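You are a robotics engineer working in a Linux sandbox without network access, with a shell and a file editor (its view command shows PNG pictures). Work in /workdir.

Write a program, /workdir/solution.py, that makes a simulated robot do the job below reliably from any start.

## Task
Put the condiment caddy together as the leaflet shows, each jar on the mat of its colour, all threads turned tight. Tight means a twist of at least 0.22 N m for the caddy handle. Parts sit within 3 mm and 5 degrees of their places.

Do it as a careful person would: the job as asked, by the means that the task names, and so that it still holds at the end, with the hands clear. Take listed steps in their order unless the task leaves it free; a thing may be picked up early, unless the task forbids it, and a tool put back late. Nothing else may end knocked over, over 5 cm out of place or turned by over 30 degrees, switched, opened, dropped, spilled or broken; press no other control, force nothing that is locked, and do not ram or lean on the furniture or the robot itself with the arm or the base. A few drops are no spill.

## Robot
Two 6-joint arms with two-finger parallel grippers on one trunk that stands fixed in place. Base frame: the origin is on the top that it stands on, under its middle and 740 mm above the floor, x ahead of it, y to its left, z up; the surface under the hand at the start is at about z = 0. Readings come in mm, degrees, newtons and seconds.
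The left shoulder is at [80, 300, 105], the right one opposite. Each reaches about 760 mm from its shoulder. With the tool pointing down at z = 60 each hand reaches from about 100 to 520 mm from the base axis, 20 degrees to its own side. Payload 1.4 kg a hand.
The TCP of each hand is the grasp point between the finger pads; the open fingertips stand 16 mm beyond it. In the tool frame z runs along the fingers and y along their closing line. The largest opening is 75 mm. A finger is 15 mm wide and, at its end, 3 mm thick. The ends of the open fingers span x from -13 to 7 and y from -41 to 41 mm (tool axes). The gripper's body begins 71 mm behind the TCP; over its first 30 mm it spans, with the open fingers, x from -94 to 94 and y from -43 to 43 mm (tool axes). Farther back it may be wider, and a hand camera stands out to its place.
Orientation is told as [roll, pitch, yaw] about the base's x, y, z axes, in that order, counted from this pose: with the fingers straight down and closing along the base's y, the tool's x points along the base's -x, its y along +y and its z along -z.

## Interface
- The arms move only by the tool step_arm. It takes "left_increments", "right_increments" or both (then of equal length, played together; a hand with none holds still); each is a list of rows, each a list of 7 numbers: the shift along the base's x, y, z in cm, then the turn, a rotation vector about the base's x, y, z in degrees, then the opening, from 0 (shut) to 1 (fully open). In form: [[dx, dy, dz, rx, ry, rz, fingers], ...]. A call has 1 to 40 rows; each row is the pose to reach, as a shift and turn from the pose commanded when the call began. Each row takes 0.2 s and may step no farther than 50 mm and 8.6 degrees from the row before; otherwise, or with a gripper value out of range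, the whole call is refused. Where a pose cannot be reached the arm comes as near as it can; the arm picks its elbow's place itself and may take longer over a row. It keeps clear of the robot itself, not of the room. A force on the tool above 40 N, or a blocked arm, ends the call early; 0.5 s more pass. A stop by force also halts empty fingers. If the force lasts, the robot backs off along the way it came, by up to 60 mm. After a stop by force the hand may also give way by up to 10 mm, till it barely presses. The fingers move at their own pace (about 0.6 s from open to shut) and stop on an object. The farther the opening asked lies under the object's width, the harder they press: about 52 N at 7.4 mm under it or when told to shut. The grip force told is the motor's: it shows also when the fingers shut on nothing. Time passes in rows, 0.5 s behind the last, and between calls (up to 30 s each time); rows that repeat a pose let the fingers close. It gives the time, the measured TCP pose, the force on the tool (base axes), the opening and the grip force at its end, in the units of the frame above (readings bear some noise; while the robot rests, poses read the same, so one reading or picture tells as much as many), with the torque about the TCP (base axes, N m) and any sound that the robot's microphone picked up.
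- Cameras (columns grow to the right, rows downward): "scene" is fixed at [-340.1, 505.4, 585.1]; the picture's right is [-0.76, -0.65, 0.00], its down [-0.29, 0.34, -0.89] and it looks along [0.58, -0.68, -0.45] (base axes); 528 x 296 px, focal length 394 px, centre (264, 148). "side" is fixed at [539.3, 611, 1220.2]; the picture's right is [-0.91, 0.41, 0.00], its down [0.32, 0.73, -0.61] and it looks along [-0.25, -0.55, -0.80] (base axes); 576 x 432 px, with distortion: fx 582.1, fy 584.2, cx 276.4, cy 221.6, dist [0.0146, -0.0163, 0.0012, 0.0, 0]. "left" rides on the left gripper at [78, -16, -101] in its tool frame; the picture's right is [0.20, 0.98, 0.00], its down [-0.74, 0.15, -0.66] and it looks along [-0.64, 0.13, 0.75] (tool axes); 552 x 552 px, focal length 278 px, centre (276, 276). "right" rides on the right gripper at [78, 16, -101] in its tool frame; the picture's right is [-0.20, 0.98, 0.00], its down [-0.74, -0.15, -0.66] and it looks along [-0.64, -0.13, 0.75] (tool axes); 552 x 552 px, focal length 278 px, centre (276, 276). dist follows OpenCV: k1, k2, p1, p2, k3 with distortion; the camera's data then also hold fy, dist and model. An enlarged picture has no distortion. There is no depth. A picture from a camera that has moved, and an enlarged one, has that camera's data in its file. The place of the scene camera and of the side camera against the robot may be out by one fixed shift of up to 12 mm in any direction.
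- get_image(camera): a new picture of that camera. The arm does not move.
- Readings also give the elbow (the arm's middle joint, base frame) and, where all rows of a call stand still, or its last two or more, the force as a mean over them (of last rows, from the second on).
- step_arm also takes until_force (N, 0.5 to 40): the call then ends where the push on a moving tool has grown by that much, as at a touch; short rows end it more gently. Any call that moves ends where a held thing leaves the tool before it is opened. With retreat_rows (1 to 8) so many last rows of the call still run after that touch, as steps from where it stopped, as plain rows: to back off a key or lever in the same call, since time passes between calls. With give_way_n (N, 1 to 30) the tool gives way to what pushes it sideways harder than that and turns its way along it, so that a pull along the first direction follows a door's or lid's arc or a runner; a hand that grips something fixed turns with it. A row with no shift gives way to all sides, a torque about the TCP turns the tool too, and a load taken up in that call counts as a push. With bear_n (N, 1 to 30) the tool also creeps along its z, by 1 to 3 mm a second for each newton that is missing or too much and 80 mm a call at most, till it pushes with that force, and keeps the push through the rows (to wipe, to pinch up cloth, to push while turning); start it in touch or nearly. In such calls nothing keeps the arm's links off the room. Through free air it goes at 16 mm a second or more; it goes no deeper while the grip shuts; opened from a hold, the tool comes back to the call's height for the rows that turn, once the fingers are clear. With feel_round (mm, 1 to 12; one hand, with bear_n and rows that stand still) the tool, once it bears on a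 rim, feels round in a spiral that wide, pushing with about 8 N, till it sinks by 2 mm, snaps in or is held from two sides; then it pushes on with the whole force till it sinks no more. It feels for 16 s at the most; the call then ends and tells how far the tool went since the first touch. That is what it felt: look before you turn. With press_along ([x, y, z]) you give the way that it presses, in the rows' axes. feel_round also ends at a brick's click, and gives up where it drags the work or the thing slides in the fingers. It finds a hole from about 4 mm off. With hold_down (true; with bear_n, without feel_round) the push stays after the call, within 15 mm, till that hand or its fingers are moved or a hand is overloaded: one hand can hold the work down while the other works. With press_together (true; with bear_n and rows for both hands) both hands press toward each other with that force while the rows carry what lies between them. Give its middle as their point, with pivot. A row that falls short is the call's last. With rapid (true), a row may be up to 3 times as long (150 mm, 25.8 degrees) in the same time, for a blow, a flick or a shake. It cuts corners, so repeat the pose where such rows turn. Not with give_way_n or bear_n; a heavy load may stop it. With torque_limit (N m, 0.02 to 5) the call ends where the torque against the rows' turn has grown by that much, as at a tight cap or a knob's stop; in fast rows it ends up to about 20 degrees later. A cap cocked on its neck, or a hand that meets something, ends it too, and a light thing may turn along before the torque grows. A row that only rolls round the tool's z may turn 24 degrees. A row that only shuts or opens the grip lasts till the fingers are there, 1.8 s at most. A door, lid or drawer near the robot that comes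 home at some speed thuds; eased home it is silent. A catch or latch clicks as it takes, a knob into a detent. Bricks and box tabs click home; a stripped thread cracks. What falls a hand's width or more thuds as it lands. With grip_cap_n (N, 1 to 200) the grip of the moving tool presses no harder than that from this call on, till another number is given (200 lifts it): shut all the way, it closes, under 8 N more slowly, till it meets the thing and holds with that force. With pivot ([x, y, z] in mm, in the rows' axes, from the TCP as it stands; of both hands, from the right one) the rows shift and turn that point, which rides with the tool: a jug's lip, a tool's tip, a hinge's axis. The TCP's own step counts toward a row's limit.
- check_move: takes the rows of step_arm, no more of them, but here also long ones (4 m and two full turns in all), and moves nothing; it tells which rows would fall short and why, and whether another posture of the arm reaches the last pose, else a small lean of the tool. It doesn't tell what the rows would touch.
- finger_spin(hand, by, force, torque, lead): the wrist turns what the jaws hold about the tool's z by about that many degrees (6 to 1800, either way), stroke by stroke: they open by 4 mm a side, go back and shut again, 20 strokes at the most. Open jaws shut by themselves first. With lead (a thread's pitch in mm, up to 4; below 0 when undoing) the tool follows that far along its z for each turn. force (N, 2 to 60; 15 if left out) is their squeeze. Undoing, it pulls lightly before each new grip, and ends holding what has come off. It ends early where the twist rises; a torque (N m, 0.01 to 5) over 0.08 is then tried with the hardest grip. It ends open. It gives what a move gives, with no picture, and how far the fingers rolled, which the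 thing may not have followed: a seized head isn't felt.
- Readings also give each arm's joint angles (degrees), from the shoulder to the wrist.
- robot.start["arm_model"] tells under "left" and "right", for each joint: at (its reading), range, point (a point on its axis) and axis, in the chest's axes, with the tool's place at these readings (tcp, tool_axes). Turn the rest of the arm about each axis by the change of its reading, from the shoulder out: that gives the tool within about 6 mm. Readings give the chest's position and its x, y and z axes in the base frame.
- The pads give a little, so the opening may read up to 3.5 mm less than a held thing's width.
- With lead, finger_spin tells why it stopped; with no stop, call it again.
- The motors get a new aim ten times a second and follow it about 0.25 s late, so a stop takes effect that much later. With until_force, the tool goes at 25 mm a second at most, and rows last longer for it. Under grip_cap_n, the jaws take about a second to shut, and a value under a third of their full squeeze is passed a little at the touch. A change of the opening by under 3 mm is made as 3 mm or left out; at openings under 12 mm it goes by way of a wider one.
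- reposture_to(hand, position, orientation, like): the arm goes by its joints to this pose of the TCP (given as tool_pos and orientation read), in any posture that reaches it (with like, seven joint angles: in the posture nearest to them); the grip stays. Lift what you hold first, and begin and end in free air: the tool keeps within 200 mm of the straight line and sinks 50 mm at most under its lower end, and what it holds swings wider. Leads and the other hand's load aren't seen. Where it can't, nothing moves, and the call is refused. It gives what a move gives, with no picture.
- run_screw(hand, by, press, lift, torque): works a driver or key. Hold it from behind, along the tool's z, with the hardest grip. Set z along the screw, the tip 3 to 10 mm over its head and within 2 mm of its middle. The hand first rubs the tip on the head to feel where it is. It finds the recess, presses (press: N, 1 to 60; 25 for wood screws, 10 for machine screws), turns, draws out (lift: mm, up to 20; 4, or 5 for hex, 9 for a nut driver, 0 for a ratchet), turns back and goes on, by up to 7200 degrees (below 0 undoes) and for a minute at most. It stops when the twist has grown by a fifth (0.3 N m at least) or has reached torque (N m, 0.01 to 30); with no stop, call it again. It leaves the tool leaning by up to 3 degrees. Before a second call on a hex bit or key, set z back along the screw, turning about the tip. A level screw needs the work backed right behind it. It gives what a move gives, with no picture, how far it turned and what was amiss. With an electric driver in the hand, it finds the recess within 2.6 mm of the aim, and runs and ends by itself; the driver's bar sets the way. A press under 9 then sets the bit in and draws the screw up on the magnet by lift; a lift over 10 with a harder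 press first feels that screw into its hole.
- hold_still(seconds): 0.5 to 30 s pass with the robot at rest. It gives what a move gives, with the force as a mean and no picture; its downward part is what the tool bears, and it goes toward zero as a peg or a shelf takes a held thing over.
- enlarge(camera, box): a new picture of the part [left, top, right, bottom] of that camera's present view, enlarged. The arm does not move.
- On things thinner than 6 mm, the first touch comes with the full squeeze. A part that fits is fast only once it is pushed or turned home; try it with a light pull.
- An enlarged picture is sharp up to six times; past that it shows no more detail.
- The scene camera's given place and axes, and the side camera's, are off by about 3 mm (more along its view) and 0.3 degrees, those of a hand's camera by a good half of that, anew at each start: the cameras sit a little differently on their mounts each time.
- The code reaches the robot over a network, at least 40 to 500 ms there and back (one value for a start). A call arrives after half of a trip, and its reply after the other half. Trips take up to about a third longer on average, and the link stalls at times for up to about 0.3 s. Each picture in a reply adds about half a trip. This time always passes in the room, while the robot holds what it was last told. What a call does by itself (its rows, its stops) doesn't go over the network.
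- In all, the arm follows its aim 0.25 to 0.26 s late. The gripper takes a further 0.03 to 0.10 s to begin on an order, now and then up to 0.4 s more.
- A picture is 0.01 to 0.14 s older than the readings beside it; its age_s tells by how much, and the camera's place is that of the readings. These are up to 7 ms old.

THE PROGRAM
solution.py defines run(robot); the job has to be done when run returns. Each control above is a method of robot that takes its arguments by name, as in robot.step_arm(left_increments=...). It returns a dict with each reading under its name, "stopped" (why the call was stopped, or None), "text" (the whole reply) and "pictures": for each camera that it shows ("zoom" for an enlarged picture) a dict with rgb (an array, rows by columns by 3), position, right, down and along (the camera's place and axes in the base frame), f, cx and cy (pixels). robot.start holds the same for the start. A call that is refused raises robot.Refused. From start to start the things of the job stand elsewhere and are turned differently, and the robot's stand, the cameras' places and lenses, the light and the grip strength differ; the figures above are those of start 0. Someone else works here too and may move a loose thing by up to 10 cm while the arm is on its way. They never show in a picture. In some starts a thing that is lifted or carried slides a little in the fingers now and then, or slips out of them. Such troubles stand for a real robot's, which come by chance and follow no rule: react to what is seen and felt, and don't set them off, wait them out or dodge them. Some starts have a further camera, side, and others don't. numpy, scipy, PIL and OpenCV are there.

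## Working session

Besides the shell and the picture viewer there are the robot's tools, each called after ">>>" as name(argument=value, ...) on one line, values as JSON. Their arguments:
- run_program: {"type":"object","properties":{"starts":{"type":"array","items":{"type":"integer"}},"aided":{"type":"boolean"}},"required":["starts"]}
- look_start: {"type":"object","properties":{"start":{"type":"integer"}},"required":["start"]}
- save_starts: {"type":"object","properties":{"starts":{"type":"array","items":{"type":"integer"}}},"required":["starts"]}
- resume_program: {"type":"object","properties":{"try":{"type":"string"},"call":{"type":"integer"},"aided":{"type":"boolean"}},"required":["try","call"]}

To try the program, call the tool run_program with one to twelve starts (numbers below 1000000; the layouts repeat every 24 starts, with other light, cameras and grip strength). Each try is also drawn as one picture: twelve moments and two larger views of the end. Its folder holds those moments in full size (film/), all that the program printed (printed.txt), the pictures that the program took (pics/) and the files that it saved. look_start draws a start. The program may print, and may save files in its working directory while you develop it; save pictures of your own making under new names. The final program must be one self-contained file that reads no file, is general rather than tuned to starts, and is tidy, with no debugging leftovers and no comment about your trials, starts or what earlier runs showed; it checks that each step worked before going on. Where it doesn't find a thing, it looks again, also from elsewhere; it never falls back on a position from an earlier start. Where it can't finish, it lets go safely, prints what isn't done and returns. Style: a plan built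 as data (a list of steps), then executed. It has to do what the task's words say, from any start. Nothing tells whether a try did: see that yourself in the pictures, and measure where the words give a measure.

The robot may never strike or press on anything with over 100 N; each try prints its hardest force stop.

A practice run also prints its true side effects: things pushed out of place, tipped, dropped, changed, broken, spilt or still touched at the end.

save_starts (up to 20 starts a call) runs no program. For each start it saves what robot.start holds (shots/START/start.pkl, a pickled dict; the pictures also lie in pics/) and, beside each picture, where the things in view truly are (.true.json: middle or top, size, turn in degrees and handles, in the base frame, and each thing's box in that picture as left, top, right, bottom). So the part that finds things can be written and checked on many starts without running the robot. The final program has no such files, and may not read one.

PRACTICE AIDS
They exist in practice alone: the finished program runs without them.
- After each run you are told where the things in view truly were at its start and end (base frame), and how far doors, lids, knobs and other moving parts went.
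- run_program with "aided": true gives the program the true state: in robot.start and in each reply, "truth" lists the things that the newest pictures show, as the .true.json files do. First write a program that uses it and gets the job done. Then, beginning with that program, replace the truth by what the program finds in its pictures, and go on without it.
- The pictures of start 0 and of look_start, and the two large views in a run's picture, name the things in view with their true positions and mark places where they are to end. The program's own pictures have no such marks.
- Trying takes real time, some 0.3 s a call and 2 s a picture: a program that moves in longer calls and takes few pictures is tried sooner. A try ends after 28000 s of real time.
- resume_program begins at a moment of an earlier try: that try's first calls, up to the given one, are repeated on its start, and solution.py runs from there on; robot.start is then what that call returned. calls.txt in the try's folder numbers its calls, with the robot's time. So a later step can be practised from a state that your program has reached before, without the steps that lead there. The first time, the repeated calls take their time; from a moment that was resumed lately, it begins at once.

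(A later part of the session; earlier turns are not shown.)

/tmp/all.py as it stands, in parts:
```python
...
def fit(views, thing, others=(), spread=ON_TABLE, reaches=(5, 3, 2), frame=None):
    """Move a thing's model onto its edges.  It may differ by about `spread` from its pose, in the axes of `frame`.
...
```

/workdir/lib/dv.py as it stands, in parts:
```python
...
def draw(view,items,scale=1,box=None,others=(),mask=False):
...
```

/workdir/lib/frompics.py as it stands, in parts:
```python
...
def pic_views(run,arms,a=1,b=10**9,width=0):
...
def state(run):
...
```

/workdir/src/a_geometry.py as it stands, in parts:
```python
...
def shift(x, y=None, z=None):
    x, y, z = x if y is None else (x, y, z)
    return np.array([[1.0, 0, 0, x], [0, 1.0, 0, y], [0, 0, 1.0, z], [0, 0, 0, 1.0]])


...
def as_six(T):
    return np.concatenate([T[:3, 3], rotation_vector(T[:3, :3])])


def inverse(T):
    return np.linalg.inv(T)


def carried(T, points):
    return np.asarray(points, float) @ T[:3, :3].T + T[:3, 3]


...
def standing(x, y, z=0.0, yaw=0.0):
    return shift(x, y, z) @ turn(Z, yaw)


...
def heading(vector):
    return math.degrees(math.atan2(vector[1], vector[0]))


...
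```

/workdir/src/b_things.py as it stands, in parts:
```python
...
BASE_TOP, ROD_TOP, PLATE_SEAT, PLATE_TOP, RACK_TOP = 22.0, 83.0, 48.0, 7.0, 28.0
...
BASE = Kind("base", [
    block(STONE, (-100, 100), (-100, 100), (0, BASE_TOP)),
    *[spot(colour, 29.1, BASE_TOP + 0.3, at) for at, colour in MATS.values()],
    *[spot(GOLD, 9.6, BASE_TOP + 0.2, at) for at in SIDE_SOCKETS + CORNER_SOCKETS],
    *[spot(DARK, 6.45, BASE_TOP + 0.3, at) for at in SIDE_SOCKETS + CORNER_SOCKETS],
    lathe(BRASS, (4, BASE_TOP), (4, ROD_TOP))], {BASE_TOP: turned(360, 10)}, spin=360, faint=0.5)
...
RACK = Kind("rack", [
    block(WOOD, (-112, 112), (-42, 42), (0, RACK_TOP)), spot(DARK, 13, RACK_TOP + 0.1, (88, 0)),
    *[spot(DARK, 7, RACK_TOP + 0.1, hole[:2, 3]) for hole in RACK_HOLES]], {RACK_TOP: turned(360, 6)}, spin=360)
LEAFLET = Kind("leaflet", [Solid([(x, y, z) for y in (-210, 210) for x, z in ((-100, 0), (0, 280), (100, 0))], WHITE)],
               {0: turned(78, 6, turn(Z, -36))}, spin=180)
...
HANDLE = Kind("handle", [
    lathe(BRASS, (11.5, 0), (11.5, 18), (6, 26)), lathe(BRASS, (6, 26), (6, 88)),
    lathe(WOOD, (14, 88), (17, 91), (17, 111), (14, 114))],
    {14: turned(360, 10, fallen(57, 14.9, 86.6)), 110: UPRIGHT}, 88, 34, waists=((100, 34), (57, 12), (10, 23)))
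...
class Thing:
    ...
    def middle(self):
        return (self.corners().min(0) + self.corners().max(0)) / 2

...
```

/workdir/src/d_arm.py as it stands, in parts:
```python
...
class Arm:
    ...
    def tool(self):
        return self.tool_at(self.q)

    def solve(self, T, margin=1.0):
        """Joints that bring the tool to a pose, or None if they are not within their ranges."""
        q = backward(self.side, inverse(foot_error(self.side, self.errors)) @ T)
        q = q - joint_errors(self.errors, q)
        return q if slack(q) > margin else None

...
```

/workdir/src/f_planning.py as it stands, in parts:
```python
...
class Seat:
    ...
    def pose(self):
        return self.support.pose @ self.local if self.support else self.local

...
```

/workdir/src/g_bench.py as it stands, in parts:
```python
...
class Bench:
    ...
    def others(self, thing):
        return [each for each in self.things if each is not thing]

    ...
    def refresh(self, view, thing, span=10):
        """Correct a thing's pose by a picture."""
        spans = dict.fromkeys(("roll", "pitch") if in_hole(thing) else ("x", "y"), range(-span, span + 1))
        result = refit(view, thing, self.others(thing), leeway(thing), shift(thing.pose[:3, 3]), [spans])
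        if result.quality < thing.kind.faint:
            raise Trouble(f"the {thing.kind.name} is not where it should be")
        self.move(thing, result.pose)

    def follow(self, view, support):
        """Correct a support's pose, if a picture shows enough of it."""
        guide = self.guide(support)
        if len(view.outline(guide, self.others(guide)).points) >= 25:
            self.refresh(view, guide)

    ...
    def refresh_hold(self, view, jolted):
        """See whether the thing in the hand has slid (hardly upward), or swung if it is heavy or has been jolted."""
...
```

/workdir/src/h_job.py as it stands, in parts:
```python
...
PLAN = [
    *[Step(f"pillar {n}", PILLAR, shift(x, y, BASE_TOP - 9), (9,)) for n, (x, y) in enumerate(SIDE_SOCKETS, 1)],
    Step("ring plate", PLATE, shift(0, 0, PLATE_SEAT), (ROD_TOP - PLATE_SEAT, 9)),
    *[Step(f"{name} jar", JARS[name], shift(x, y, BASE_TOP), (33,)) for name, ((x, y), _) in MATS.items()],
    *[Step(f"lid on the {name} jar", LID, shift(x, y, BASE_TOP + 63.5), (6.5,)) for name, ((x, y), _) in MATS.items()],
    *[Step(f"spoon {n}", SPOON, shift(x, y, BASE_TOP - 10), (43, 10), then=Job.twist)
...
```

View /workdir/pics/m1.png

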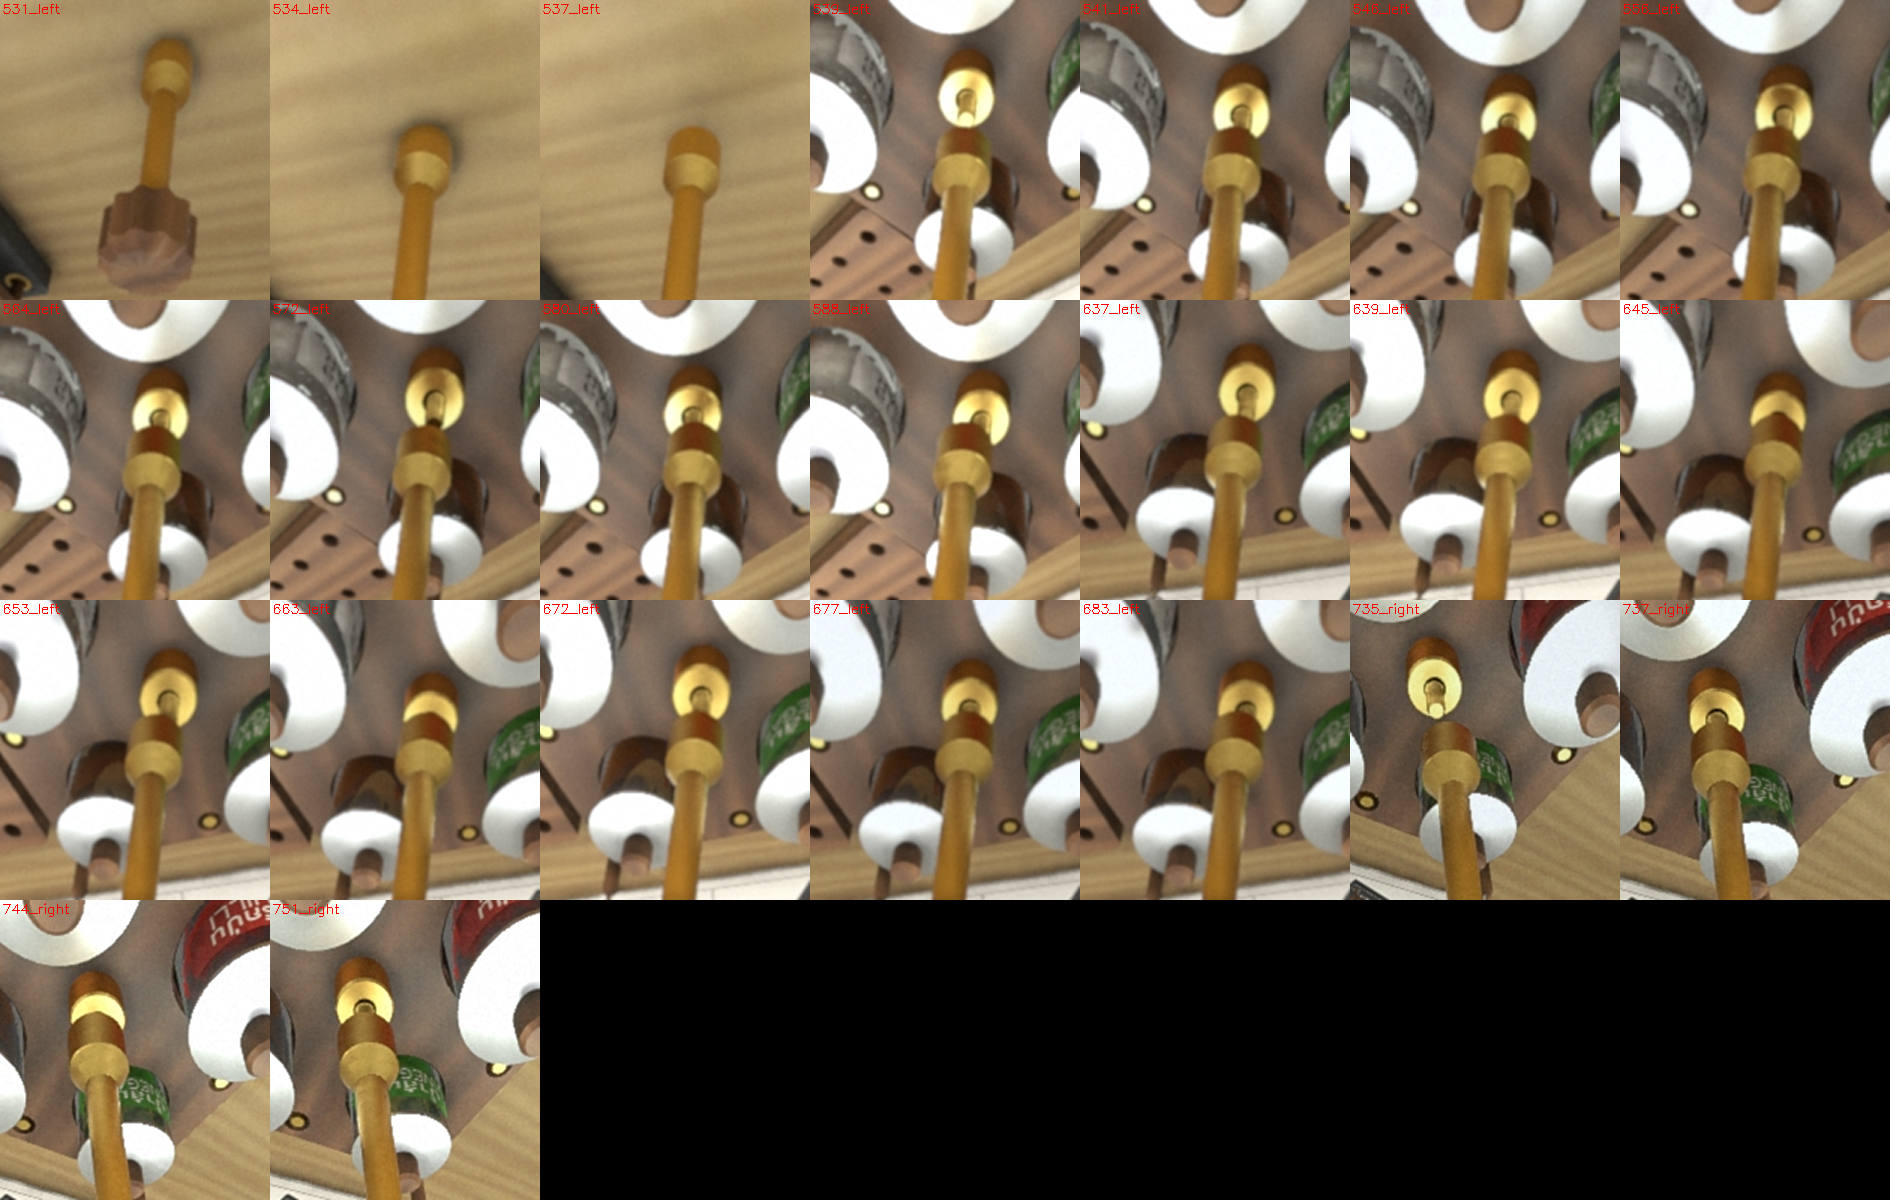

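```bash
cd /workdir && cat src/g_bench.py
```

```text
# ---------------------------------------------------------------- knowing where everything is

SURVEY = [(-65, 1), (-30, 1), (5, 1), (40, 1), (75, 1), (60, -1), (25, -1), (-10, -1), (-45, -1), (-75, -1)]
SURVEY_SHIFTS = (0, -12, 12)
CAMERA, SIGHT = np.array([78, 0, -101]), np.array([-0.35, 0, 0.93])
ALL_ROUND = [(245, 0, 12), (240, 60, 8), (230, 105, 0), (280, 0, 30), (240, -60, 8), (230, -105, 0)]
CLOSE = [(240, 70, 5), (240, 0, 10), (240, -70, 5)]
WIDE = [(330, 95, 5), (330, 0, 0), (330, -95, 5), (330, -95, -20)]
STOCK = {LEAFLET: 1, PLATE: 1, RACK: 1, SPOON: 4, HANDLE: 1, LID: 4, **dict.fromkeys(JARS.values(), 1), PILLAR: 4}
OVERHANG = 15.0
FLOORS = (0, 12, BASE_TOP, 40, PLATE_SEAT + PLATE_TOP)
CLEARER, UNMISTAKABLE = 0.1, 0.8
STEADY = np.array([0.1, 0.6, 0.1, 0.7, 0.08, 3])
SLID = np.array([0.1, 0.6, 3, 0.7, 0.08, 3])
SWUNG = np.array([0.8, 0.6, 3, 0.7, 3, 3])


def parked(arm):
    return np.array([85.0 * arm.side, 25, 45, 84, 0, 0])


class Bench:
    """The two arms and the things on the table.  `caddy` lists the base and the parts that are on it."""

    def __init__(self, robot):
        self.arms = [Arm(robot, name) for name in SIDES]
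        self.area = SURROUNDINGS
        self.things = []
        self.caddy = []
        self.survey_shifts = itertools.cycle(SURVEY_SHIFTS)

    def other(self, arm):
        return self.arms[1 - self.arms.index(arm)]

    def others(self, thing):
        return [each for each in self.things if each is not thing]

    def loose(self):
        held = [arm.load for arm in self.arms]
        return [thing for thing in self.things if thing not in self.caddy + held and thing.kind is not LEAFLET]

    def missing(self, kind):
        return STOCK[kind] - sum(thing.kind is kind for thing in self.things)

    def inland(self, place):
        """How far a place is from the table's edges."""
        return min(*(place - self.area[0]), *(self.area[1] - place)) - OVERHANG

    def space(self, arm):
        return Space(arm, self.others(arm.load), self.other(arm), self.other(arm).q)

    def go(self, arm, posture):
        if posture is None:
            raise Trouble(f"the {arm.name} arm cannot reach its goal")
        for _ in range(3):
            arm.sweep(route(self.space(arm), posture), 30 if arm.load else 45)
            if not arm.fell_short:
                break
        if math.dist(arm.tool[:3, 3], arm.tool_at(posture)[:3, 3]) > 25:
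            raise Trouble(f"the {arm.name} arm has been held back")

    def park(self, arm):
        if np.abs(arm.q - parked(arm)).max() > 3:
            self.go(arm, parked(arm))

    # ------------------------------------------------------------ taking pictures

    def survey(self):
        """Pictures of the whole table from high above it, each time from slightly different places."""
        views, shift_by = [], next(self.survey_shifts)
        for arm in self.arms:
            self.park(self.other(arm))
            arm.opening = 0
            up_high = False
            for swing, way in np.multiply(SURVEY, arm.side):
                posture = np.array([swing + shift_by * arm.side, *HIGH, 25 * way, -100.0 * way])
                with contextlib.suppress(Trouble):
                    if up_high:
                        arm.sweep([posture], 45)
                    else:
                        self.go(arm, posture)
                    up_high = True
                    views.append(arm.look())
        return views

    def glances(self, place, stances, arm=None):
        """Pictures of a place at some ranges, yaws and tilts; more slanted or a little beyond it where need be."""
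        arm = arm or self.arms[int(place[1] < 0)]
        self.park(self.other(arm))
        arm.opening = 0
        space, views = self.space(arm), []
        outward = standing(*place, heading(place - arm_root(arm.side)))
        for span, yaw, tilt in stances:
            tool = tool_pose(0 * Z, yaw, tilt) @ shift(-CAMERA - span * SIGHT)
            for beyond, slant in itertools.product((0, 50, 100, 150), range(0, 46, 5)):
                posture = arm.solve(outward @ shift(beyond * X) @ turn(Y, -slant) @ tool, 2)
                if posture is not None and space.clearance(posture, 0)[0] > 20:
                    with contextlib.suppress(Trouble):
                        self.go(arm, posture)
                        views.append(arm.look())
                    break
        return views

    # ------------------------------------------------------------ finding things

    def get_bearings(self):
        """Find the base and the tall things round it, calibrate both arms on the base from close by, and take stock."""
        def settle_base():
            self.caddy = [Thing(BASE, calibrate(self.arms, records))]
            self.things = list(self.caddy)
            for view in views:
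                view.camera = view.camera_with(view.arm.errors)
            return self.caddy[0].pose

        for arm in self.arms:
            with contextlib.suppress(Trouble):
                arm.rise(40)
            arm.rise(80)
            arm.sweep([parked(arm)])
        views, records = [], []
        for _ in SURVEY_SHIFTS:
            views = self.survey()
            records += [base_record(view, found) for view in views for found in [base_in(view)] if found]
            if len(records) >= 2:
                break
        else:
            raise Trouble("the base is nowhere to be seen")
        base = settle_base()
        self.area = table_area(views) + [[-OVERHANG], [OVERHANG]]
        self.add_missing(views, [LEAFLET, RACK, SPOON])
        for arm in self.arms[::-1]:
            close = self.glances(carried(base, BASE_TOP * Z), ALL_ROUND, arm)
            records += [base_record(view, found) for view in close for found in [base_in(view, base)] if found]
            views += close
        settle_base()
        self.take_stock(views)

    def shown(self, views, thing, fixed=False):
        """How well pictures show a thing near its pose, which they correct unless it is fixed; 1 if none has it."""
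        others = self.others(thing)
        views = best_views(views, thing, others, 3)
        seen = thing if fixed else Thing(thing.kind, fit(views, thing, others, leeway(thing)).pose)
        spread = np.minimum(leeway(thing), 2)
        quality = max((fit([view], seen, others, spread, (3, 2)).quality for view in views), default=1)
        if quality > thing.kind.faint:
            self.move(thing, seen.pose)
        return quality

    def guesses(self, views, kind, hints):
        """Where a missing thing may be: on the table or in the rack; with hints, also there or on other things."""
        floors, levels, count = FLOORS if hints else [0], list(kind.rests), 4
        slopes = (0, 20, -20) if hints and kind in (SPOON, HANDLE) else (0,)
        if kind in JARS.values():
            floors, levels, count = floors[::2], levels if hints else levels[:1], 12
        found = [Thing(kind, hint.pose) for hint in hints if hint.kind is kind]
        found += [Thing(kind, rack.pose @ hole) for rack in self.things if rack.kind is RACK and kind is SPOON
                  for hole in RACK_HOLES]
        for floor, level in itertools.product(floors, levels):
            free = (thing for pose in sightings(views, self.area, kind, level, self.things, floor)
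                    for thing in resting(Thing(kind, pose), self.things, slopes))
            found += itertools.islice(free, count if floor else 6 + self.missing(kind))
        return found

    def add_best(self, ranked):
        """Add the best candidate whose place is free.  Returns it with its mark and its rivals, in a list."""
        ranked[:] = [pair for pair in ranked if not overlapping(pair[1], self.things)]
        self.things += [thing for _, thing in ranked[:1]]
        return [(mark, thing, ranked) for mark, thing in ranked[:1]]

    def add_missing(self, views, kinds, hints=()):
        added = []
        for kind in filter(self.missing, kinds):
            ranked = candidates(views, self.guesses(views, kind, hints), self.things, bool(hints))
            for _ in range(self.missing(kind)):
                added += self.add_best(ranked)
        return added

    def look_for(self, views, hints):
        """Forget the things that have gone from their places, and add missing ones that show clearly, at once or
        from close by.  Returns the doubtful ones with their marks."""
        gone = [thing for thing in self.loose() if self.shown(views, thing) < POSSIBLE]
        self.things = [thing for thing in self.things if thing not in gone]
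        added, doubtful = self.add_missing(views, STOCK, hints), []
        for mark, thing, ranked in added:
            if thing.kind is LEAFLET or not hints and mark > thing.kind.sure:
                continue
            rivals = [thing] + [each for _, each in ranked if each is not thing and overlapping(each, [thing])][:2]
            close = self.glances(thing.middle(), CLOSE)
            self.things.remove(thing)
            mark, found = (candidates(views + close, rivals, self.things, bool(hints)) or [(0, thing)])[0]
            if mark > thing.kind.sure:
                self.things.append(found)
            else:
                doubtful.append((mark, found))
                ranked[:] = [pair for pair in ranked if not overlapping(pair[1], [thing])]
                added += self.add_best(ranked)
        return doubtful

    def take_stock(self, views, hints=()):
        """Look for what is missing in some pictures, then on the whole table; in the end the likeliest has to do."""
        doubtful = self.look_for(views, hints)
        if any(map(self.missing, STOCK)):
            doubtful += self.look_for(self.survey(), hints)
        for mark, thing in sorted(doubtful, key=lambda pair: -pair[0]):
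            if self.missing(thing.kind) and mark > POSSIBLE and not overlapping(thing, self.things):
                self.things.append(thing)

    def find_caddy(self, views):
        """Make sure of the caddy's place, and follow it if it has been pushed away."""
        top = self.guide(self.caddy[0])
        if self.shown(views, top) > top.kind.faint + CLEARER:
            return
        others, yaw = [thing for thing in self.things if thing not in self.caddy], heading(top.pose[:3, 0])
        poses = sightings(views, self.area, top.kind, min(top.kind.rests), others, top.pose[2, 3])
        for pose in itertools.islice(poses, 3):
            found = fit(views, Thing(top.kind, pose), others, reaches=(8, 5, 3, 2))
            if found.quality > top.kind.faint + CLEARER:
                yaw += wrapped(heading(found.pose[:3, 0]) - yaw, top.kind.spin)
                return self.move(top, standing(*found.pose[:3, 3], yaw))

    def search(self, doubted, goal):
        """Find some things anew, starting where they were and were to go, and see what they have knocked off."""
        hints, places = [*doubted, goal], []
        for hint in hints:
            if all(apart(hint.pose, place) > 120 for place in places):
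                places.append(hint.pose)
        views = [view for place in places for view in self.glances(place[:3, 3] * (1, 1, 0) + 25 * Z, WIDE)]
        self.things = [thing for thing in self.things if thing not in doubted]
        self.find_caddy(views)
        self.take_stock(views, hints)
        exposed = (LID, SPOON) if self.guide(self.caddy[0]).kind is PLATE else (PILLAR,)
        knocked = [part for part in self.caddy
                   if part.kind in exposed and self.shown(views, part, True) < part.kind.faint]
        if knocked:
            self.caddy = [part for part in self.caddy if part not in knocked]
            self.things = [thing for thing in self.things if thing not in knocked]
            self.take_stock(views, knocked)

    # ------------------------------------------------------------ keeping track of them

    def guide(self, support):
        """The part by which a support is best seen: the ring plate, once that covers the base."""
        return next((thing for thing in self.caddy if thing.kind is PLATE and support in self.caddy), support)

    def move(self, thing, pose):
        """Note a new pose of a thing.  The caddy moves as a whole, and the rack with its spoons."""
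        group = self.caddy if thing in self.caddy else [thing]
        if thing.kind is RACK:
            group += [spoon for spoon in filter(in_hole, self.loose()) if apart(spoon.pose, thing.pose) < 105]
        change = pose @ inverse(thing.pose)
        for each in group:
            each.pose = change @ each.pose

    def refresh(self, view, thing, span=10):
        """Correct a thing's pose by a picture."""
        spans = dict.fromkeys(("roll", "pitch") if in_hole(thing) else ("x", "y"), range(-span, span + 1))
        result = refit(view, thing, self.others(thing), leeway(thing), shift(thing.pose[:3, 3]), [spans])
        if result.quality < thing.kind.faint:
            raise Trouble(f"the {thing.kind.name} is not where it should be")
        self.move(thing, result.pose)

    def follow(self, view, support):
        """Correct a support's pose, if a picture shows enough of it."""
        guide = self.guide(support)
        if len(view.outline(guide, self.others(guide)).points) >= 25:
            self.refresh(view, guide)

    def locate(self, view, thing, span=10):
        """Correct a loose thing's pose; first that of the rack, if it stands in it."""
        for rack in self.things:
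            if rack.kind is RACK and in_hole(thing) and apart(thing.pose, rack.pose) < 105:
                self.follow(view, rack)
        self.refresh(view, thing, span)

    def refresh_hold(self, view, jolted):
        """See whether the thing in the hand has slid (hardly upward), or swung if it is heavy or has been jolted."""
        arm = view.arm
        if arm.width < EMPTY:
            raise Trouble(f"the {arm.load.kind.name} has slipped out of the hand")
        tool = arm.tool
        frame = standing(*tool[:3, 3], heading(tool[:3, 1]) - 90)
        swings = np.arange(-15, 15.1, 1.5)
        spread, scans = SLID, [dict(z=range(-27, 8))]
        if jolted or arm.load.kind in (PLATE, HANDLE):
            spread, scans = SWUNG, [dict(z=range(-27, 8), pitch=swings)]
        if arm.load.kind is PLATE:
            scans.insert(0, dict(z=range(-12, 4, 3), pitch=swings[7:14], yaw=swings))
        others = self.others(arm.load)
        steady = fit([view], arm.load, others, STEADY, (3, 2), frame)
        moved = refit(view, arm.load, others, spread, frame, scans)
        risen = carried(moved.pose @ inverse(arm.load.pose), tool[:3, 3])[2] > tool[2, 3] + 3
        result = moved if moved.quality > max(steady.quality + 0.08, UNMISTAKABLE * risen) else steady
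        if result.quality > POSSIBLE:
            arm.hold, arm.load.pose = inverse(tool) @ result.pose, result.pose
```

```bash
cd /workdir; cat o.sh; cat lib/dv.py | head -40; grep -n "^def fit" -A48 src/c_vision.py; grep -n "^def refit" -A22 src/*.py; grep -n "HANDLE = " -B2 -A6 src/b_things.py
```

```text
#!/bin/bash
# offline script runner
cd /workdir; PYTHONPATH=$PYTHONPATH:/workdir/lib timeout ${T:-550} python3 "$@"
import sys,pickle,json,time; sys.path.insert(0,'/workdir/lib')
import glob
from replay import *
import types
S=types.ModuleType('S'); sys.modules['S']=S
exec(compile(''.join(open(f).read() for f in sorted(glob.glob('/workdir/src/*.py'))),'/tmp/all.py','exec'),S.__dict__)
open('/tmp/all.py','w').write(''.join(open(f).read() for f in sorted(glob.glob('/workdir/src/*.py'))))
globals().update({k:v for k,v in S.__dict__.items() if not k.startswith('__')})
np.set_printoptions(precision=1,suppress=True,linewidth=170)
def pad(e): return np.insert(e,12,[0,0]) if len(e)==18 else e
class Fake:
    def __init__(s,start): s.start=start
def views_of(run):
    L=load(run); r=Fake(L[0][2]); arms={n:Arm(r,n) for n in SIDES}; V=[]
    for n,k,rep in L[1:]:
        if 'left_tool_pos' in rep:
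            for a in arms.values(): a.read(rep)
        for c,p in rep['pictures'].items():
            if c in arms: V.append(View(arms[c],p))
    return arms,V,L
def draw(view,items,scale=1,box=None,others=(),mask=False):
    im=np.clip(view.rgb,0,255).astype(np.uint8)
    if mask: im=(im*(0.75+0.25*view.clear[...,None])).astype(np.uint8); im[...,2]=np.where(view.clear<1,np.minimum(im[...,2].astype(int)+40,255),im[...,2])
    x0,y0,x1,y1=box or (0,0,552,552)
    im=cv2.resize(np.pad(im,((300,300),(300,300),(0,0)))[y0+300:y1+300,x0+300:x1+300],None,fx=scale,fy=scale,interpolation=cv2.INTER_CUBIC)
    for t in items:
        o=view.outline(t,[x for x in list(items)+list(others) if x is not t])
        for p in (view.pixels(carried(t.pose,o.points))-(x0,y0))*scale: cv2.circle(im,(int(p[0]),int(p[1])),1 if scale>2 else 0,(255,0,255) if scale>1 else (0,0,255),-1)
    return im
def crop(view,t,size=200,others=(),margin=1.25):
    px=np.concatenate([view.pixels(carried(t.pose,s.corners)) for s in t.kind.solids]); c=(px.min(0)+px.max(0))/2; h=int(min((px.max(0)-px.min(0)).max()/2*margin+4,290))
    x,y=np.clip(c,0,552).astype(int)
    return cv2.resize(draw(view,[t],size/(2*h),(x-h,y-h,x+h,y+h),others),(size,size))
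def truth_of(st):
    out=[]
    for c in ('side','scene','left','right'):
        try: th=json.load(open(f'/workdir/shots/{st}/pics/000_{c}.true.json'))['things']
        except Exception: continue
        for t in th:
            if not any(t['centre']==o['centre'] for o in out): out.append(t)
151:def fit(views, thing, others=(), spread=ON_TABLE, reaches=(5, 3, 2), frame=None):
152-    """Move a thing's model onto its edges.  It may differ by about `spread` from its pose, in the axes of `frame`.
153-
154-    All edges together may lie about SWELL pixels outside the outline without that moving the model.
155-    """
156-    frame = shift(thing.pose[:3, 3]) if frame is None else frame
157-    pose = thing.pose
158-    prior = np.diag(1.0 / np.square(spread))
159-    if thing.kind.spin == ROUND:
160-        axis = pose[:3, 2] @ frame[:3, :3]
161-        prior[3:, 3:] += 100 * np.outer(axis, axis)
162-    swell = 0.0
163-    for reach in reaches:
164-        found = []
165-        for view in views:
166-            outline = view.outline(Thing(thing.kind, pose), others)
167-            if len(outline.points) >= 8:
168-                found.append((view, outline, *view.edges(outline, pose, reach)))
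169-        if not found:
170-            return Fit(thing.pose, 0.0, prior)
171-        clearness = np.concatenate([each[3] for each in found])
172-        for scale in np.array([1, 0.7, 0.5, 0.4]) * reach:
173-            misses, slopes = map(np.concatenate, zip(*(edge_misses(*each[:3], pose, frame) for each in found)))
174-            weights = clearness / (1 + ((misses - swell) / scale) ** 2) ** 2 / EDGE_ERROR ** 2
175-            shares = weights / (weights.sum() + SWELL ** -2)
176-            weighted = (slopes - shares @ slopes) * weights[:, None]
177-            information = weighted.T @ slopes + prior
178-            moved = as_six(inverse(frame) @ pose @ inverse(thing.pose) @ frame)
179-            step = np.linalg.solve(information, misses @ weighted - prior @ moved)
180-            swell = np.clip(shares @ (misses - slopes @ step), -SWELL, SWELL)
181-            pose = frame @ nudge(moved + step) @ inverse(frame) @ thing.pose
182-    return Fit(pose, float(np.mean(clearness * (np.abs(misses - swell) < 1.3))), information)
183-
184-
185-def edge_misses(view, outline, edges, pose, frame):
186-    """How far (px) the edges lie outside the outline, and how the outline follows a shift and turn in a frame."""
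187-    places = carried(pose, outline.points)
188-    local = view.local(places)
189-    outward = np.c_[outline.normals, -(outline.normals * local[:, :2]).sum(1) / local[:, 2]]
190-    outward = view.focal * outward / local[:, 2:] @ view.camera[:3, :3].T @ frame[:3, :3]
191-    levers = carried(inverse(frame), places)
192-    return (((edges - view.pixels(places)) * outline.normals).sum(1),
193-            np.c_[outward, np.radians(np.cross(levers, outward))])
194-
195-
196-def moves_over(**spans):
197-    """All shifts and turns that some values for x, y, z, roll, pitch and yaw make up."""
198-    return np.array(list(itertools.product(*(spans.get(name, [0]) for name in FREEDOMS))), float)
199-
src/c_vision.py:213:def refit(view, thing, others, spread, frame, scans):
src/c_vision.py-214-    """Fit a thing where it is thought to be, or farther off if one of some scans clearly shows it better there."""
src/c_vision.py-215-    best = fit([view], thing, others, spread, (3, 2), frame)
src/c_vision.py-216-    for spans in scans:
src/c_vision.py-217-        if best.quality < 0.85:
src/c_vision.py-218-            _, guess = scan([view], Thing(thing.kind, best.pose), others, frame, moves_over(**spans))
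src/c_vision.py-219-            far = fit([view], Thing(thing.kind, guess), others, spread, (3, 2), frame)
src/c_vision.py-220-            best = far if far.quality > best.quality + 0.12 else best
src/c_vision.py-221-    return best
src/c_vision.py-222-
src/c_vision.py-223-
src/c_vision.py-224-# ---------------------------------------------------------------- searching the table
src/c_vision.py-225-
src/c_vision.py-226-SURROUNDINGS = np.array([[-150.0, -920.0], [740.0, 920.0]])
src/c_vision.py-227-
src/c_vision.py-228-
src/c_vision.py-229-def plan_view(views, area, level, cell, known):
src/c_vision.py-230-    """The tones that the pictures show on a level plane, with the known things taken out; NaN where none shows it."""
src/c_vision.py-231-    above = [carried(pose, solid.corners) for thing in known for pose, solid in thing.pieces()]
src/c_vision.py-232-    above = [np.maximum(corners, (-np.inf, -np.inf, level)) for corners in above if corners[:, 2].max() > level - 2]
src/c_vision.py-233-    xs, ys = (np.arange(low, high, cell) for low, high in area.T)
src/c_vision.py-234-    places = np.stack(np.meshgrid(xs, ys, [level], indexing="ij"), -1)[:, :, 0]
src/c_vision.py-235-    layers = []
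134-                   on_side=[lathe(colour, (23.3, 4), (23.3, 54)), lathe(None, (26, 0), (26, 70))])
135-        for name, colour in CONTENTS.items()}
136:HANDLE = Kind("handle", [
137-    lathe(BRASS, (11.5, 0), (11.5, 18), (6, 26)), lathe(BRASS, (6, 26), (6, 88)),
138-    lathe(WOOD, (14, 88), (17, 91), (17, 111), (14, 114))],
139-    {14: turned(360, 10, fallen(57, 14.9, 86.6)), 110: UPRIGHT}, 88, 34, waists=((100, 34), (57, 12), (10, 23)))
140-SPOON = Kind("spoon", [
141-    lathe(WALNUT, (3.5, 0), (5, 2), (5, 83), (3.5, 85)),
142-    Solid([(10.8 * x, y, 105 + 15.5 * z) for size, y in ((1, -1), (0.85, 2), (0.5, 4.5))
```

```bash
cd /workdir && cat > lib/t45.py <<'E'
from frompics import *
j=state('039_start45')
print([(t.kind.name[:5],t.middle()[:2].round().tolist()) for t in j.things])
E
time ./o.sh lib/t45.py
```

```text
039_start45 [('leafl', 0.46), ('ring ', 0.66), ('rack', 0.66), ('spoon', 0.61), ('spoon', 0.57), ('spoon', 0.48), ('spoon', 0.32), ('handl', 0.68), ('lid', 0.75), ('lid', 0.75), ('lid', 0.75), ('lid', 0.74), ('green', 0.45), ('brown', 0.45), ('red j', 0.51), ('white', 0.55), ('pilla', 0.74), ('pilla', 0.74), ('pilla', 0.65), ('pilla', 0.6)]
[('base', [315.0, -45.0]), ('leafl', [614.0, -97.0]), ('ring ', [452.0, 273.0]), ('rack', [364.0, -282.0]), ('spoon', [392.0, -193.0]), ('spoon', [391.0, -235.0]), ('spoon', [383.0, -313.0]), ('spoon', [384.0, -281.0]), ('handl', [490.0, -383.0]), ('lid', [282.0, 268.0]), ('lid', [426.0, 445.0]), ('lid', [241.0, -355.0]), ('lid', [165.0, -446.0]), ('green', [157.0, -145.0]), ('brown', [218.0, 147.0]), ('red j', [132.0, 28.0]), ('white', [465.0, -31.0]), ('pilla', [456.0, -163.0]), ('pilla', [254.0, -281.0]), ('pilla', [176.0, -520.0]), ('pilla', [395.0, -447.0])]
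real	2m3.659s
user	1m46.474s
sys	0m17.705s
```

```bash
cd /workdir && cat > lib/t45b.py <<'E'
from frompics import *
j=state('039_start45'); base=j.things[0]
keep=[t for t in j.things if t.kind in (BASE,LEAFLET,RACK)]
parts=[Thing(s.kind,base.pose@s.seat) for s in PLAN[:-1]]
j.things=keep+parts; j.caddy=[base]+parts
ims=[]
for a,b in ((531,590),(629,690),(729,752)):
    V=pic_views('039_start45',j.arms,a,b,34); arm=V[0].arm
    def at(v):
        arm.q=v.q if hasattr(v,'q') else arm.solve(v.tool,-99); arm.width=34
    v=V[0 if a==729 else 1]
    # handle under the tool
    c=v.tool[:3,3]; H=Thing(HANDLE,shift(c[0],c[1],0)); j.things=keep+parts+[H]
    V=V[1:]
    for k in range(2): 
        try: j.refresh(V[0] if a!=729 else v,H,10)
        except Trouble as e: print(e)
    if a==729: V=[v]+V
    at(V[0]); arm.load=H; arm.hold=inverse(arm.tool)@H.pose; print('hold before',as_six(arm.hold)); arm.hold[1,3]-=carried(arm.hold,inverse(arm.hold)[2,3]*Z)[1]
    for v in V[1:]:
        at(v); H.pose=arm.tool@arm.hold
        j.refresh_hold(v,False)
        try: j.follow(v,base)
        except Trouble as e: print(e)
        loose=fit([v],H,j.others(H),np.array([3,3,3,3,3,3.]),(3,2))
        rel=inverse(standing(*(base.pose@shift(0,0,ROD_TOP))[:3,3],heading(arm.tool[:3,1])-90))
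        print(v.n,'sleeve',(rel@H.pose)[:3,3],'axis',np.degrees((rel@H.pose)[:2,2]),'loose',(rel@loose.pose)[:3,3],round(loose.quality,2),'base',base.pose[:3,3],flush=True)
        if v.n in (539,541,580,637,645,735,737,751): ims.append(draw(v,[H,parts[4],base],4,(220,10,340,190),j.things))
    arm.load=None
cv2.imwrite('/workdir/pics/m1.png',np.vstack([np.hstack(ims[i:i+4]) for i in range(0,8,4)])[:,:,::-1])
E
time ./o.sh lib/t45b.py; sed -n 1,30p src/b_things.py; grep -n "^BASE = \|^PLATE = " -A9 src/b_things.py
```

```text
hold before [  49.9   -0.3   94.2  -38.8 -145.9   10. ]
537 sleeve [-128.1  188.   -60.1] axis [ 0.7 -0.1] loose [-128.   188.   -60.1] 0.9 base [314.5 -46.3   0.5]
539 sleeve [ 0.6  1.6 18.3] axis [0.6 0. ] loose [ 0.   1.6 18.8] 0.89 base [313.8 -46.    0.9]
541 sleeve [ 1.5 -1.   7.7] axis [-0.1 -0.1] loose [ 1.4 -1.   8.1] 0.82 base [313.6 -46.2   1. ]
546 sleeve [-1.5 -0.6  6.7] axis [ 0.2 -0.3] loose [-1.7 -0.6  7.1] 0.82 base [314.1 -45.7   1.3]
556 sleeve [ 4.3 -1.5  3.4] axis [ 0.3 -0.1] loose [ 3.8 -1.5  3.7] 0.81 base [314.3 -45.9   1.3]
564 sleeve [-0.5 -0.6  7.4] axis [-0.7 -0.1] loose [-1.  -0.7  7.9] 0.85 base [314.9 -45.4   1.7]
572 sleeve [ 8.4 -0.6  5.3] axis [-0.4  0.2] loose [ 7.6 -0.7  5.7] 0.85 base [314.1 -46.    1.6]
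580 sleeve [2.4 2.9 3.7] axis [ 0.  -0.3] loose [0.7 2.6 3.9] 0.81 base [314.1 -46.3   1.8]
588 sleeve [ 1.8 -4.9  5.1] axis [0.1 0.1] loose [-0.5 -4.9  5.6] 0.83 base [314.3 -45.8   1.7]
hold before [  49.7    0.6   93.7  -38.9 -145.4   10.5]
635 sleeve [-88.  178.  -62.8] axis [ 1.4 -0.6] loose [-87.2 178.2 -62.9] 0.91 base [313.7 -44.8   2. ]
637 sleeve [ 1.4 -2.6 13.8] axis [0.6 0.1] loose [ 1.2 -2.7 13.9] 0.82 base [314.4 -45.5   1.6]
639 sleeve [ 0.5 -0.9  9.7] axis [-0.3 -0.5] loose [ 0.5 -0.9  9.8] 0.83 base [314.9 -45.4   1.5]
645 sleeve [-4.2 -1.   4.3] axis [ 0.7 -0.5] loose [-4.5 -1.1  4.4] 0.79 base [314.8 -45.5   1.3]
653 sleeve [ 3.7 -3.   5.9] axis [ 0.1 -0.1] loose [ 3.1 -3.   6.3] 0.82 base [315.4 -45.    1.5]
663 sleeve [-5.  -1.5  5.3] axis [ 0.3 -0.3] loose [-6.  -1.7  5.4] 0.82 base [314.9 -44.8   1.9]
672 sleeve [3.6 0.3 7.3] axis [ 0.3 -0.7] loose [2.4 0.2 7.4] 0.85 base [314.5 -45.    1.8]
677 sleeve [-0.3  0.3  5.9] axis [ 0.6 -0.4] loose [-1.5  0.   6. ] 0.77 base [314.7 -44.9   1.9]
683 sleeve [ 1.1 -2.6  3.1] axis [ 0.7 -0.6] loose [-0.3 -2.8  3.3] 0.8 base [313.9 -45.5   2. ]
hold before [  48.1   -0.6   93.4   93.6 -122.4  -25.3]
733 sleeve [ 56.5 184.  -63.5] axis [1.6 0.2] loose [ 55.8 184.1 -62.4] 0.82 base [313.5 -45.7   2. ]
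735 sleeve [ 1.2  2.5 22. ] axis [ 0.6 -0.1] loose [ 0.1  2.7 23.5] 0.93 base [314.1 -46.    1.9]
737 sleeve [-1.1 -1.1  5.3] axis [ 0.7 -0.2] loose [-2.  -0.9  6.7] 0.91 base [314.6 -45.8   1.6]
744 sleeve [-4.3 -1.5  8. ] axis [ 0.2 -0. ] loose [-8.  -1.   9.2] 0.86 base [314.4 -45.6   1.3]
751 sleeve [ 1.4 -1.6  7.1] axis [0.3 0. ] loose [-2.2 -1.   8.3] 0.9 base [314.1 -44.9   1.6]


# ---------------------------------------------------------------- what the things look like

TABLE, STONE, WOOD, BRASS = (152, 126, 82), (107, 109, 102), (138, 102, 72), (155, 122, 56)
GOLD, DARK, WHITE, STEEL, GLASS = (190, 166, 98), (42, 33, 24), (220, 218, 207), (130, 127, 120), (120, 112, 100)
WALNUT = (98, 64, 42)
MATS = {"green": ((-44, 44), (104, 174, 72)), "brown": ((44, 44), (155, 103, 62)),
        "red": ((-44, -44), (196, 68, 54)), "white": ((44, -44), WHITE)}
CONTENTS = {"green": (144, 164, 84), "brown": (128, 84, 58), "red": (165, 64, 51), "white": (220, 217, 200)}
SHINING_SAUCE = (156, 120, 106)
SIDE_SOCKETS = [(82, 0), (0, 82), (0, -82), (-82, 0)]
CORNER_SOCKETS = [(82, 82), (82, -82), (-82, 82), (-82, -82)]
RACK_HOLES = [shift(-90 + 42 * k, y, 8) for y in (24, -24) for k in range(4)]
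BASE_TOP, ROD_TOP, PLATE_SEAT, PLATE_TOP, RACK_TOP = 22.0, 83.0, 48.0, 7.0, 28.0
PILLAR_LENGTH, BOWL_DEPTH = 44, 5.5


class Solid:
    """A convex piece of a thing.  Without a colour it is an obstacle that pictures do not show."""

    def __init__(self, corners, colour=None, bores=()):
        self.corners, self.colour, self.bores = np.array(corners, float), colour, bores
        self.planes = np.unique(ConvexHull(self.corners).equations.round(5), axis=0)
        self.middle = (self.corners.min(0) + self.corners.max(0)) / 2
        self.half = self.corners.max(0) - self.middle
        self.flat = self.half[2] < 0.5
        self.radius = np.linalg.norm(self.corners - self.middle, axis=1).max()

    def distance(self, points):
107:BASE = Kind("base", [
108-    block(STONE, (-100, 100), (-100, 100), (0, BASE_TOP)),
109-    *[spot(colour, 29.1, BASE_TOP + 0.3, at) for at, colour in MATS.values()],
110-    *[spot(GOLD, 9.6, BASE_TOP + 0.2, at) for at in SIDE_SOCKETS + CORNER_SOCKETS],
111-    *[spot(DARK, 6.45, BASE_TOP + 0.3, at) for at in SIDE_SOCKETS + CORNER_SOCKETS],
112-    lathe(BRASS, (4, BASE_TOP), (4, ROD_TOP))], {BASE_TOP: turned(360, 10)}, spin=360, faint=0.5)
113:PLATE = Kind("ring plate", [
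114-    block(WOOD, (-94.3, 94.3), (-94.3, 94.3), (0, PLATE_TOP),
115-          [(*at, 27.45) for at, _ in MATS.values()] + [(*at, 6.5) for at in SIDE_SOCKETS + CORNER_SOCKETS]),
116-    lathe(GOLD, (11.5, PLATE_TOP), (11.5, 23))], {PLATE_TOP: turned(90, 6)}, 9, 23, 90, (0, 22.5, 45, 67.5), 0.4, 0.5)
117-RACK = Kind("rack", [
118-    block(WOOD, (-112, 112), (-42, 42), (0, RACK_TOP)), spot(DARK, 13, RACK_TOP + 0.1, (88, 0)),
119-    *[spot(DARK, 7, RACK_TOP + 0.1, hole[:2, 3]) for hole in RACK_HOLES]], {RACK_TOP: turned(360, 6)}, spin=360)
120-LEAFLET = Kind("leaflet", [Solid([(x, y, z) for y in (-210, 210) for x, z in ((-100, 0), (0, 280), (100, 0))], WHITE)],
121-               {0: turned(78, 6, turn(Z, -36))}, spin=180)
122-PILLAR = Kind("pillar", [
real	0m16.258s
user	0m15.713s
sys	0m0.548s
```

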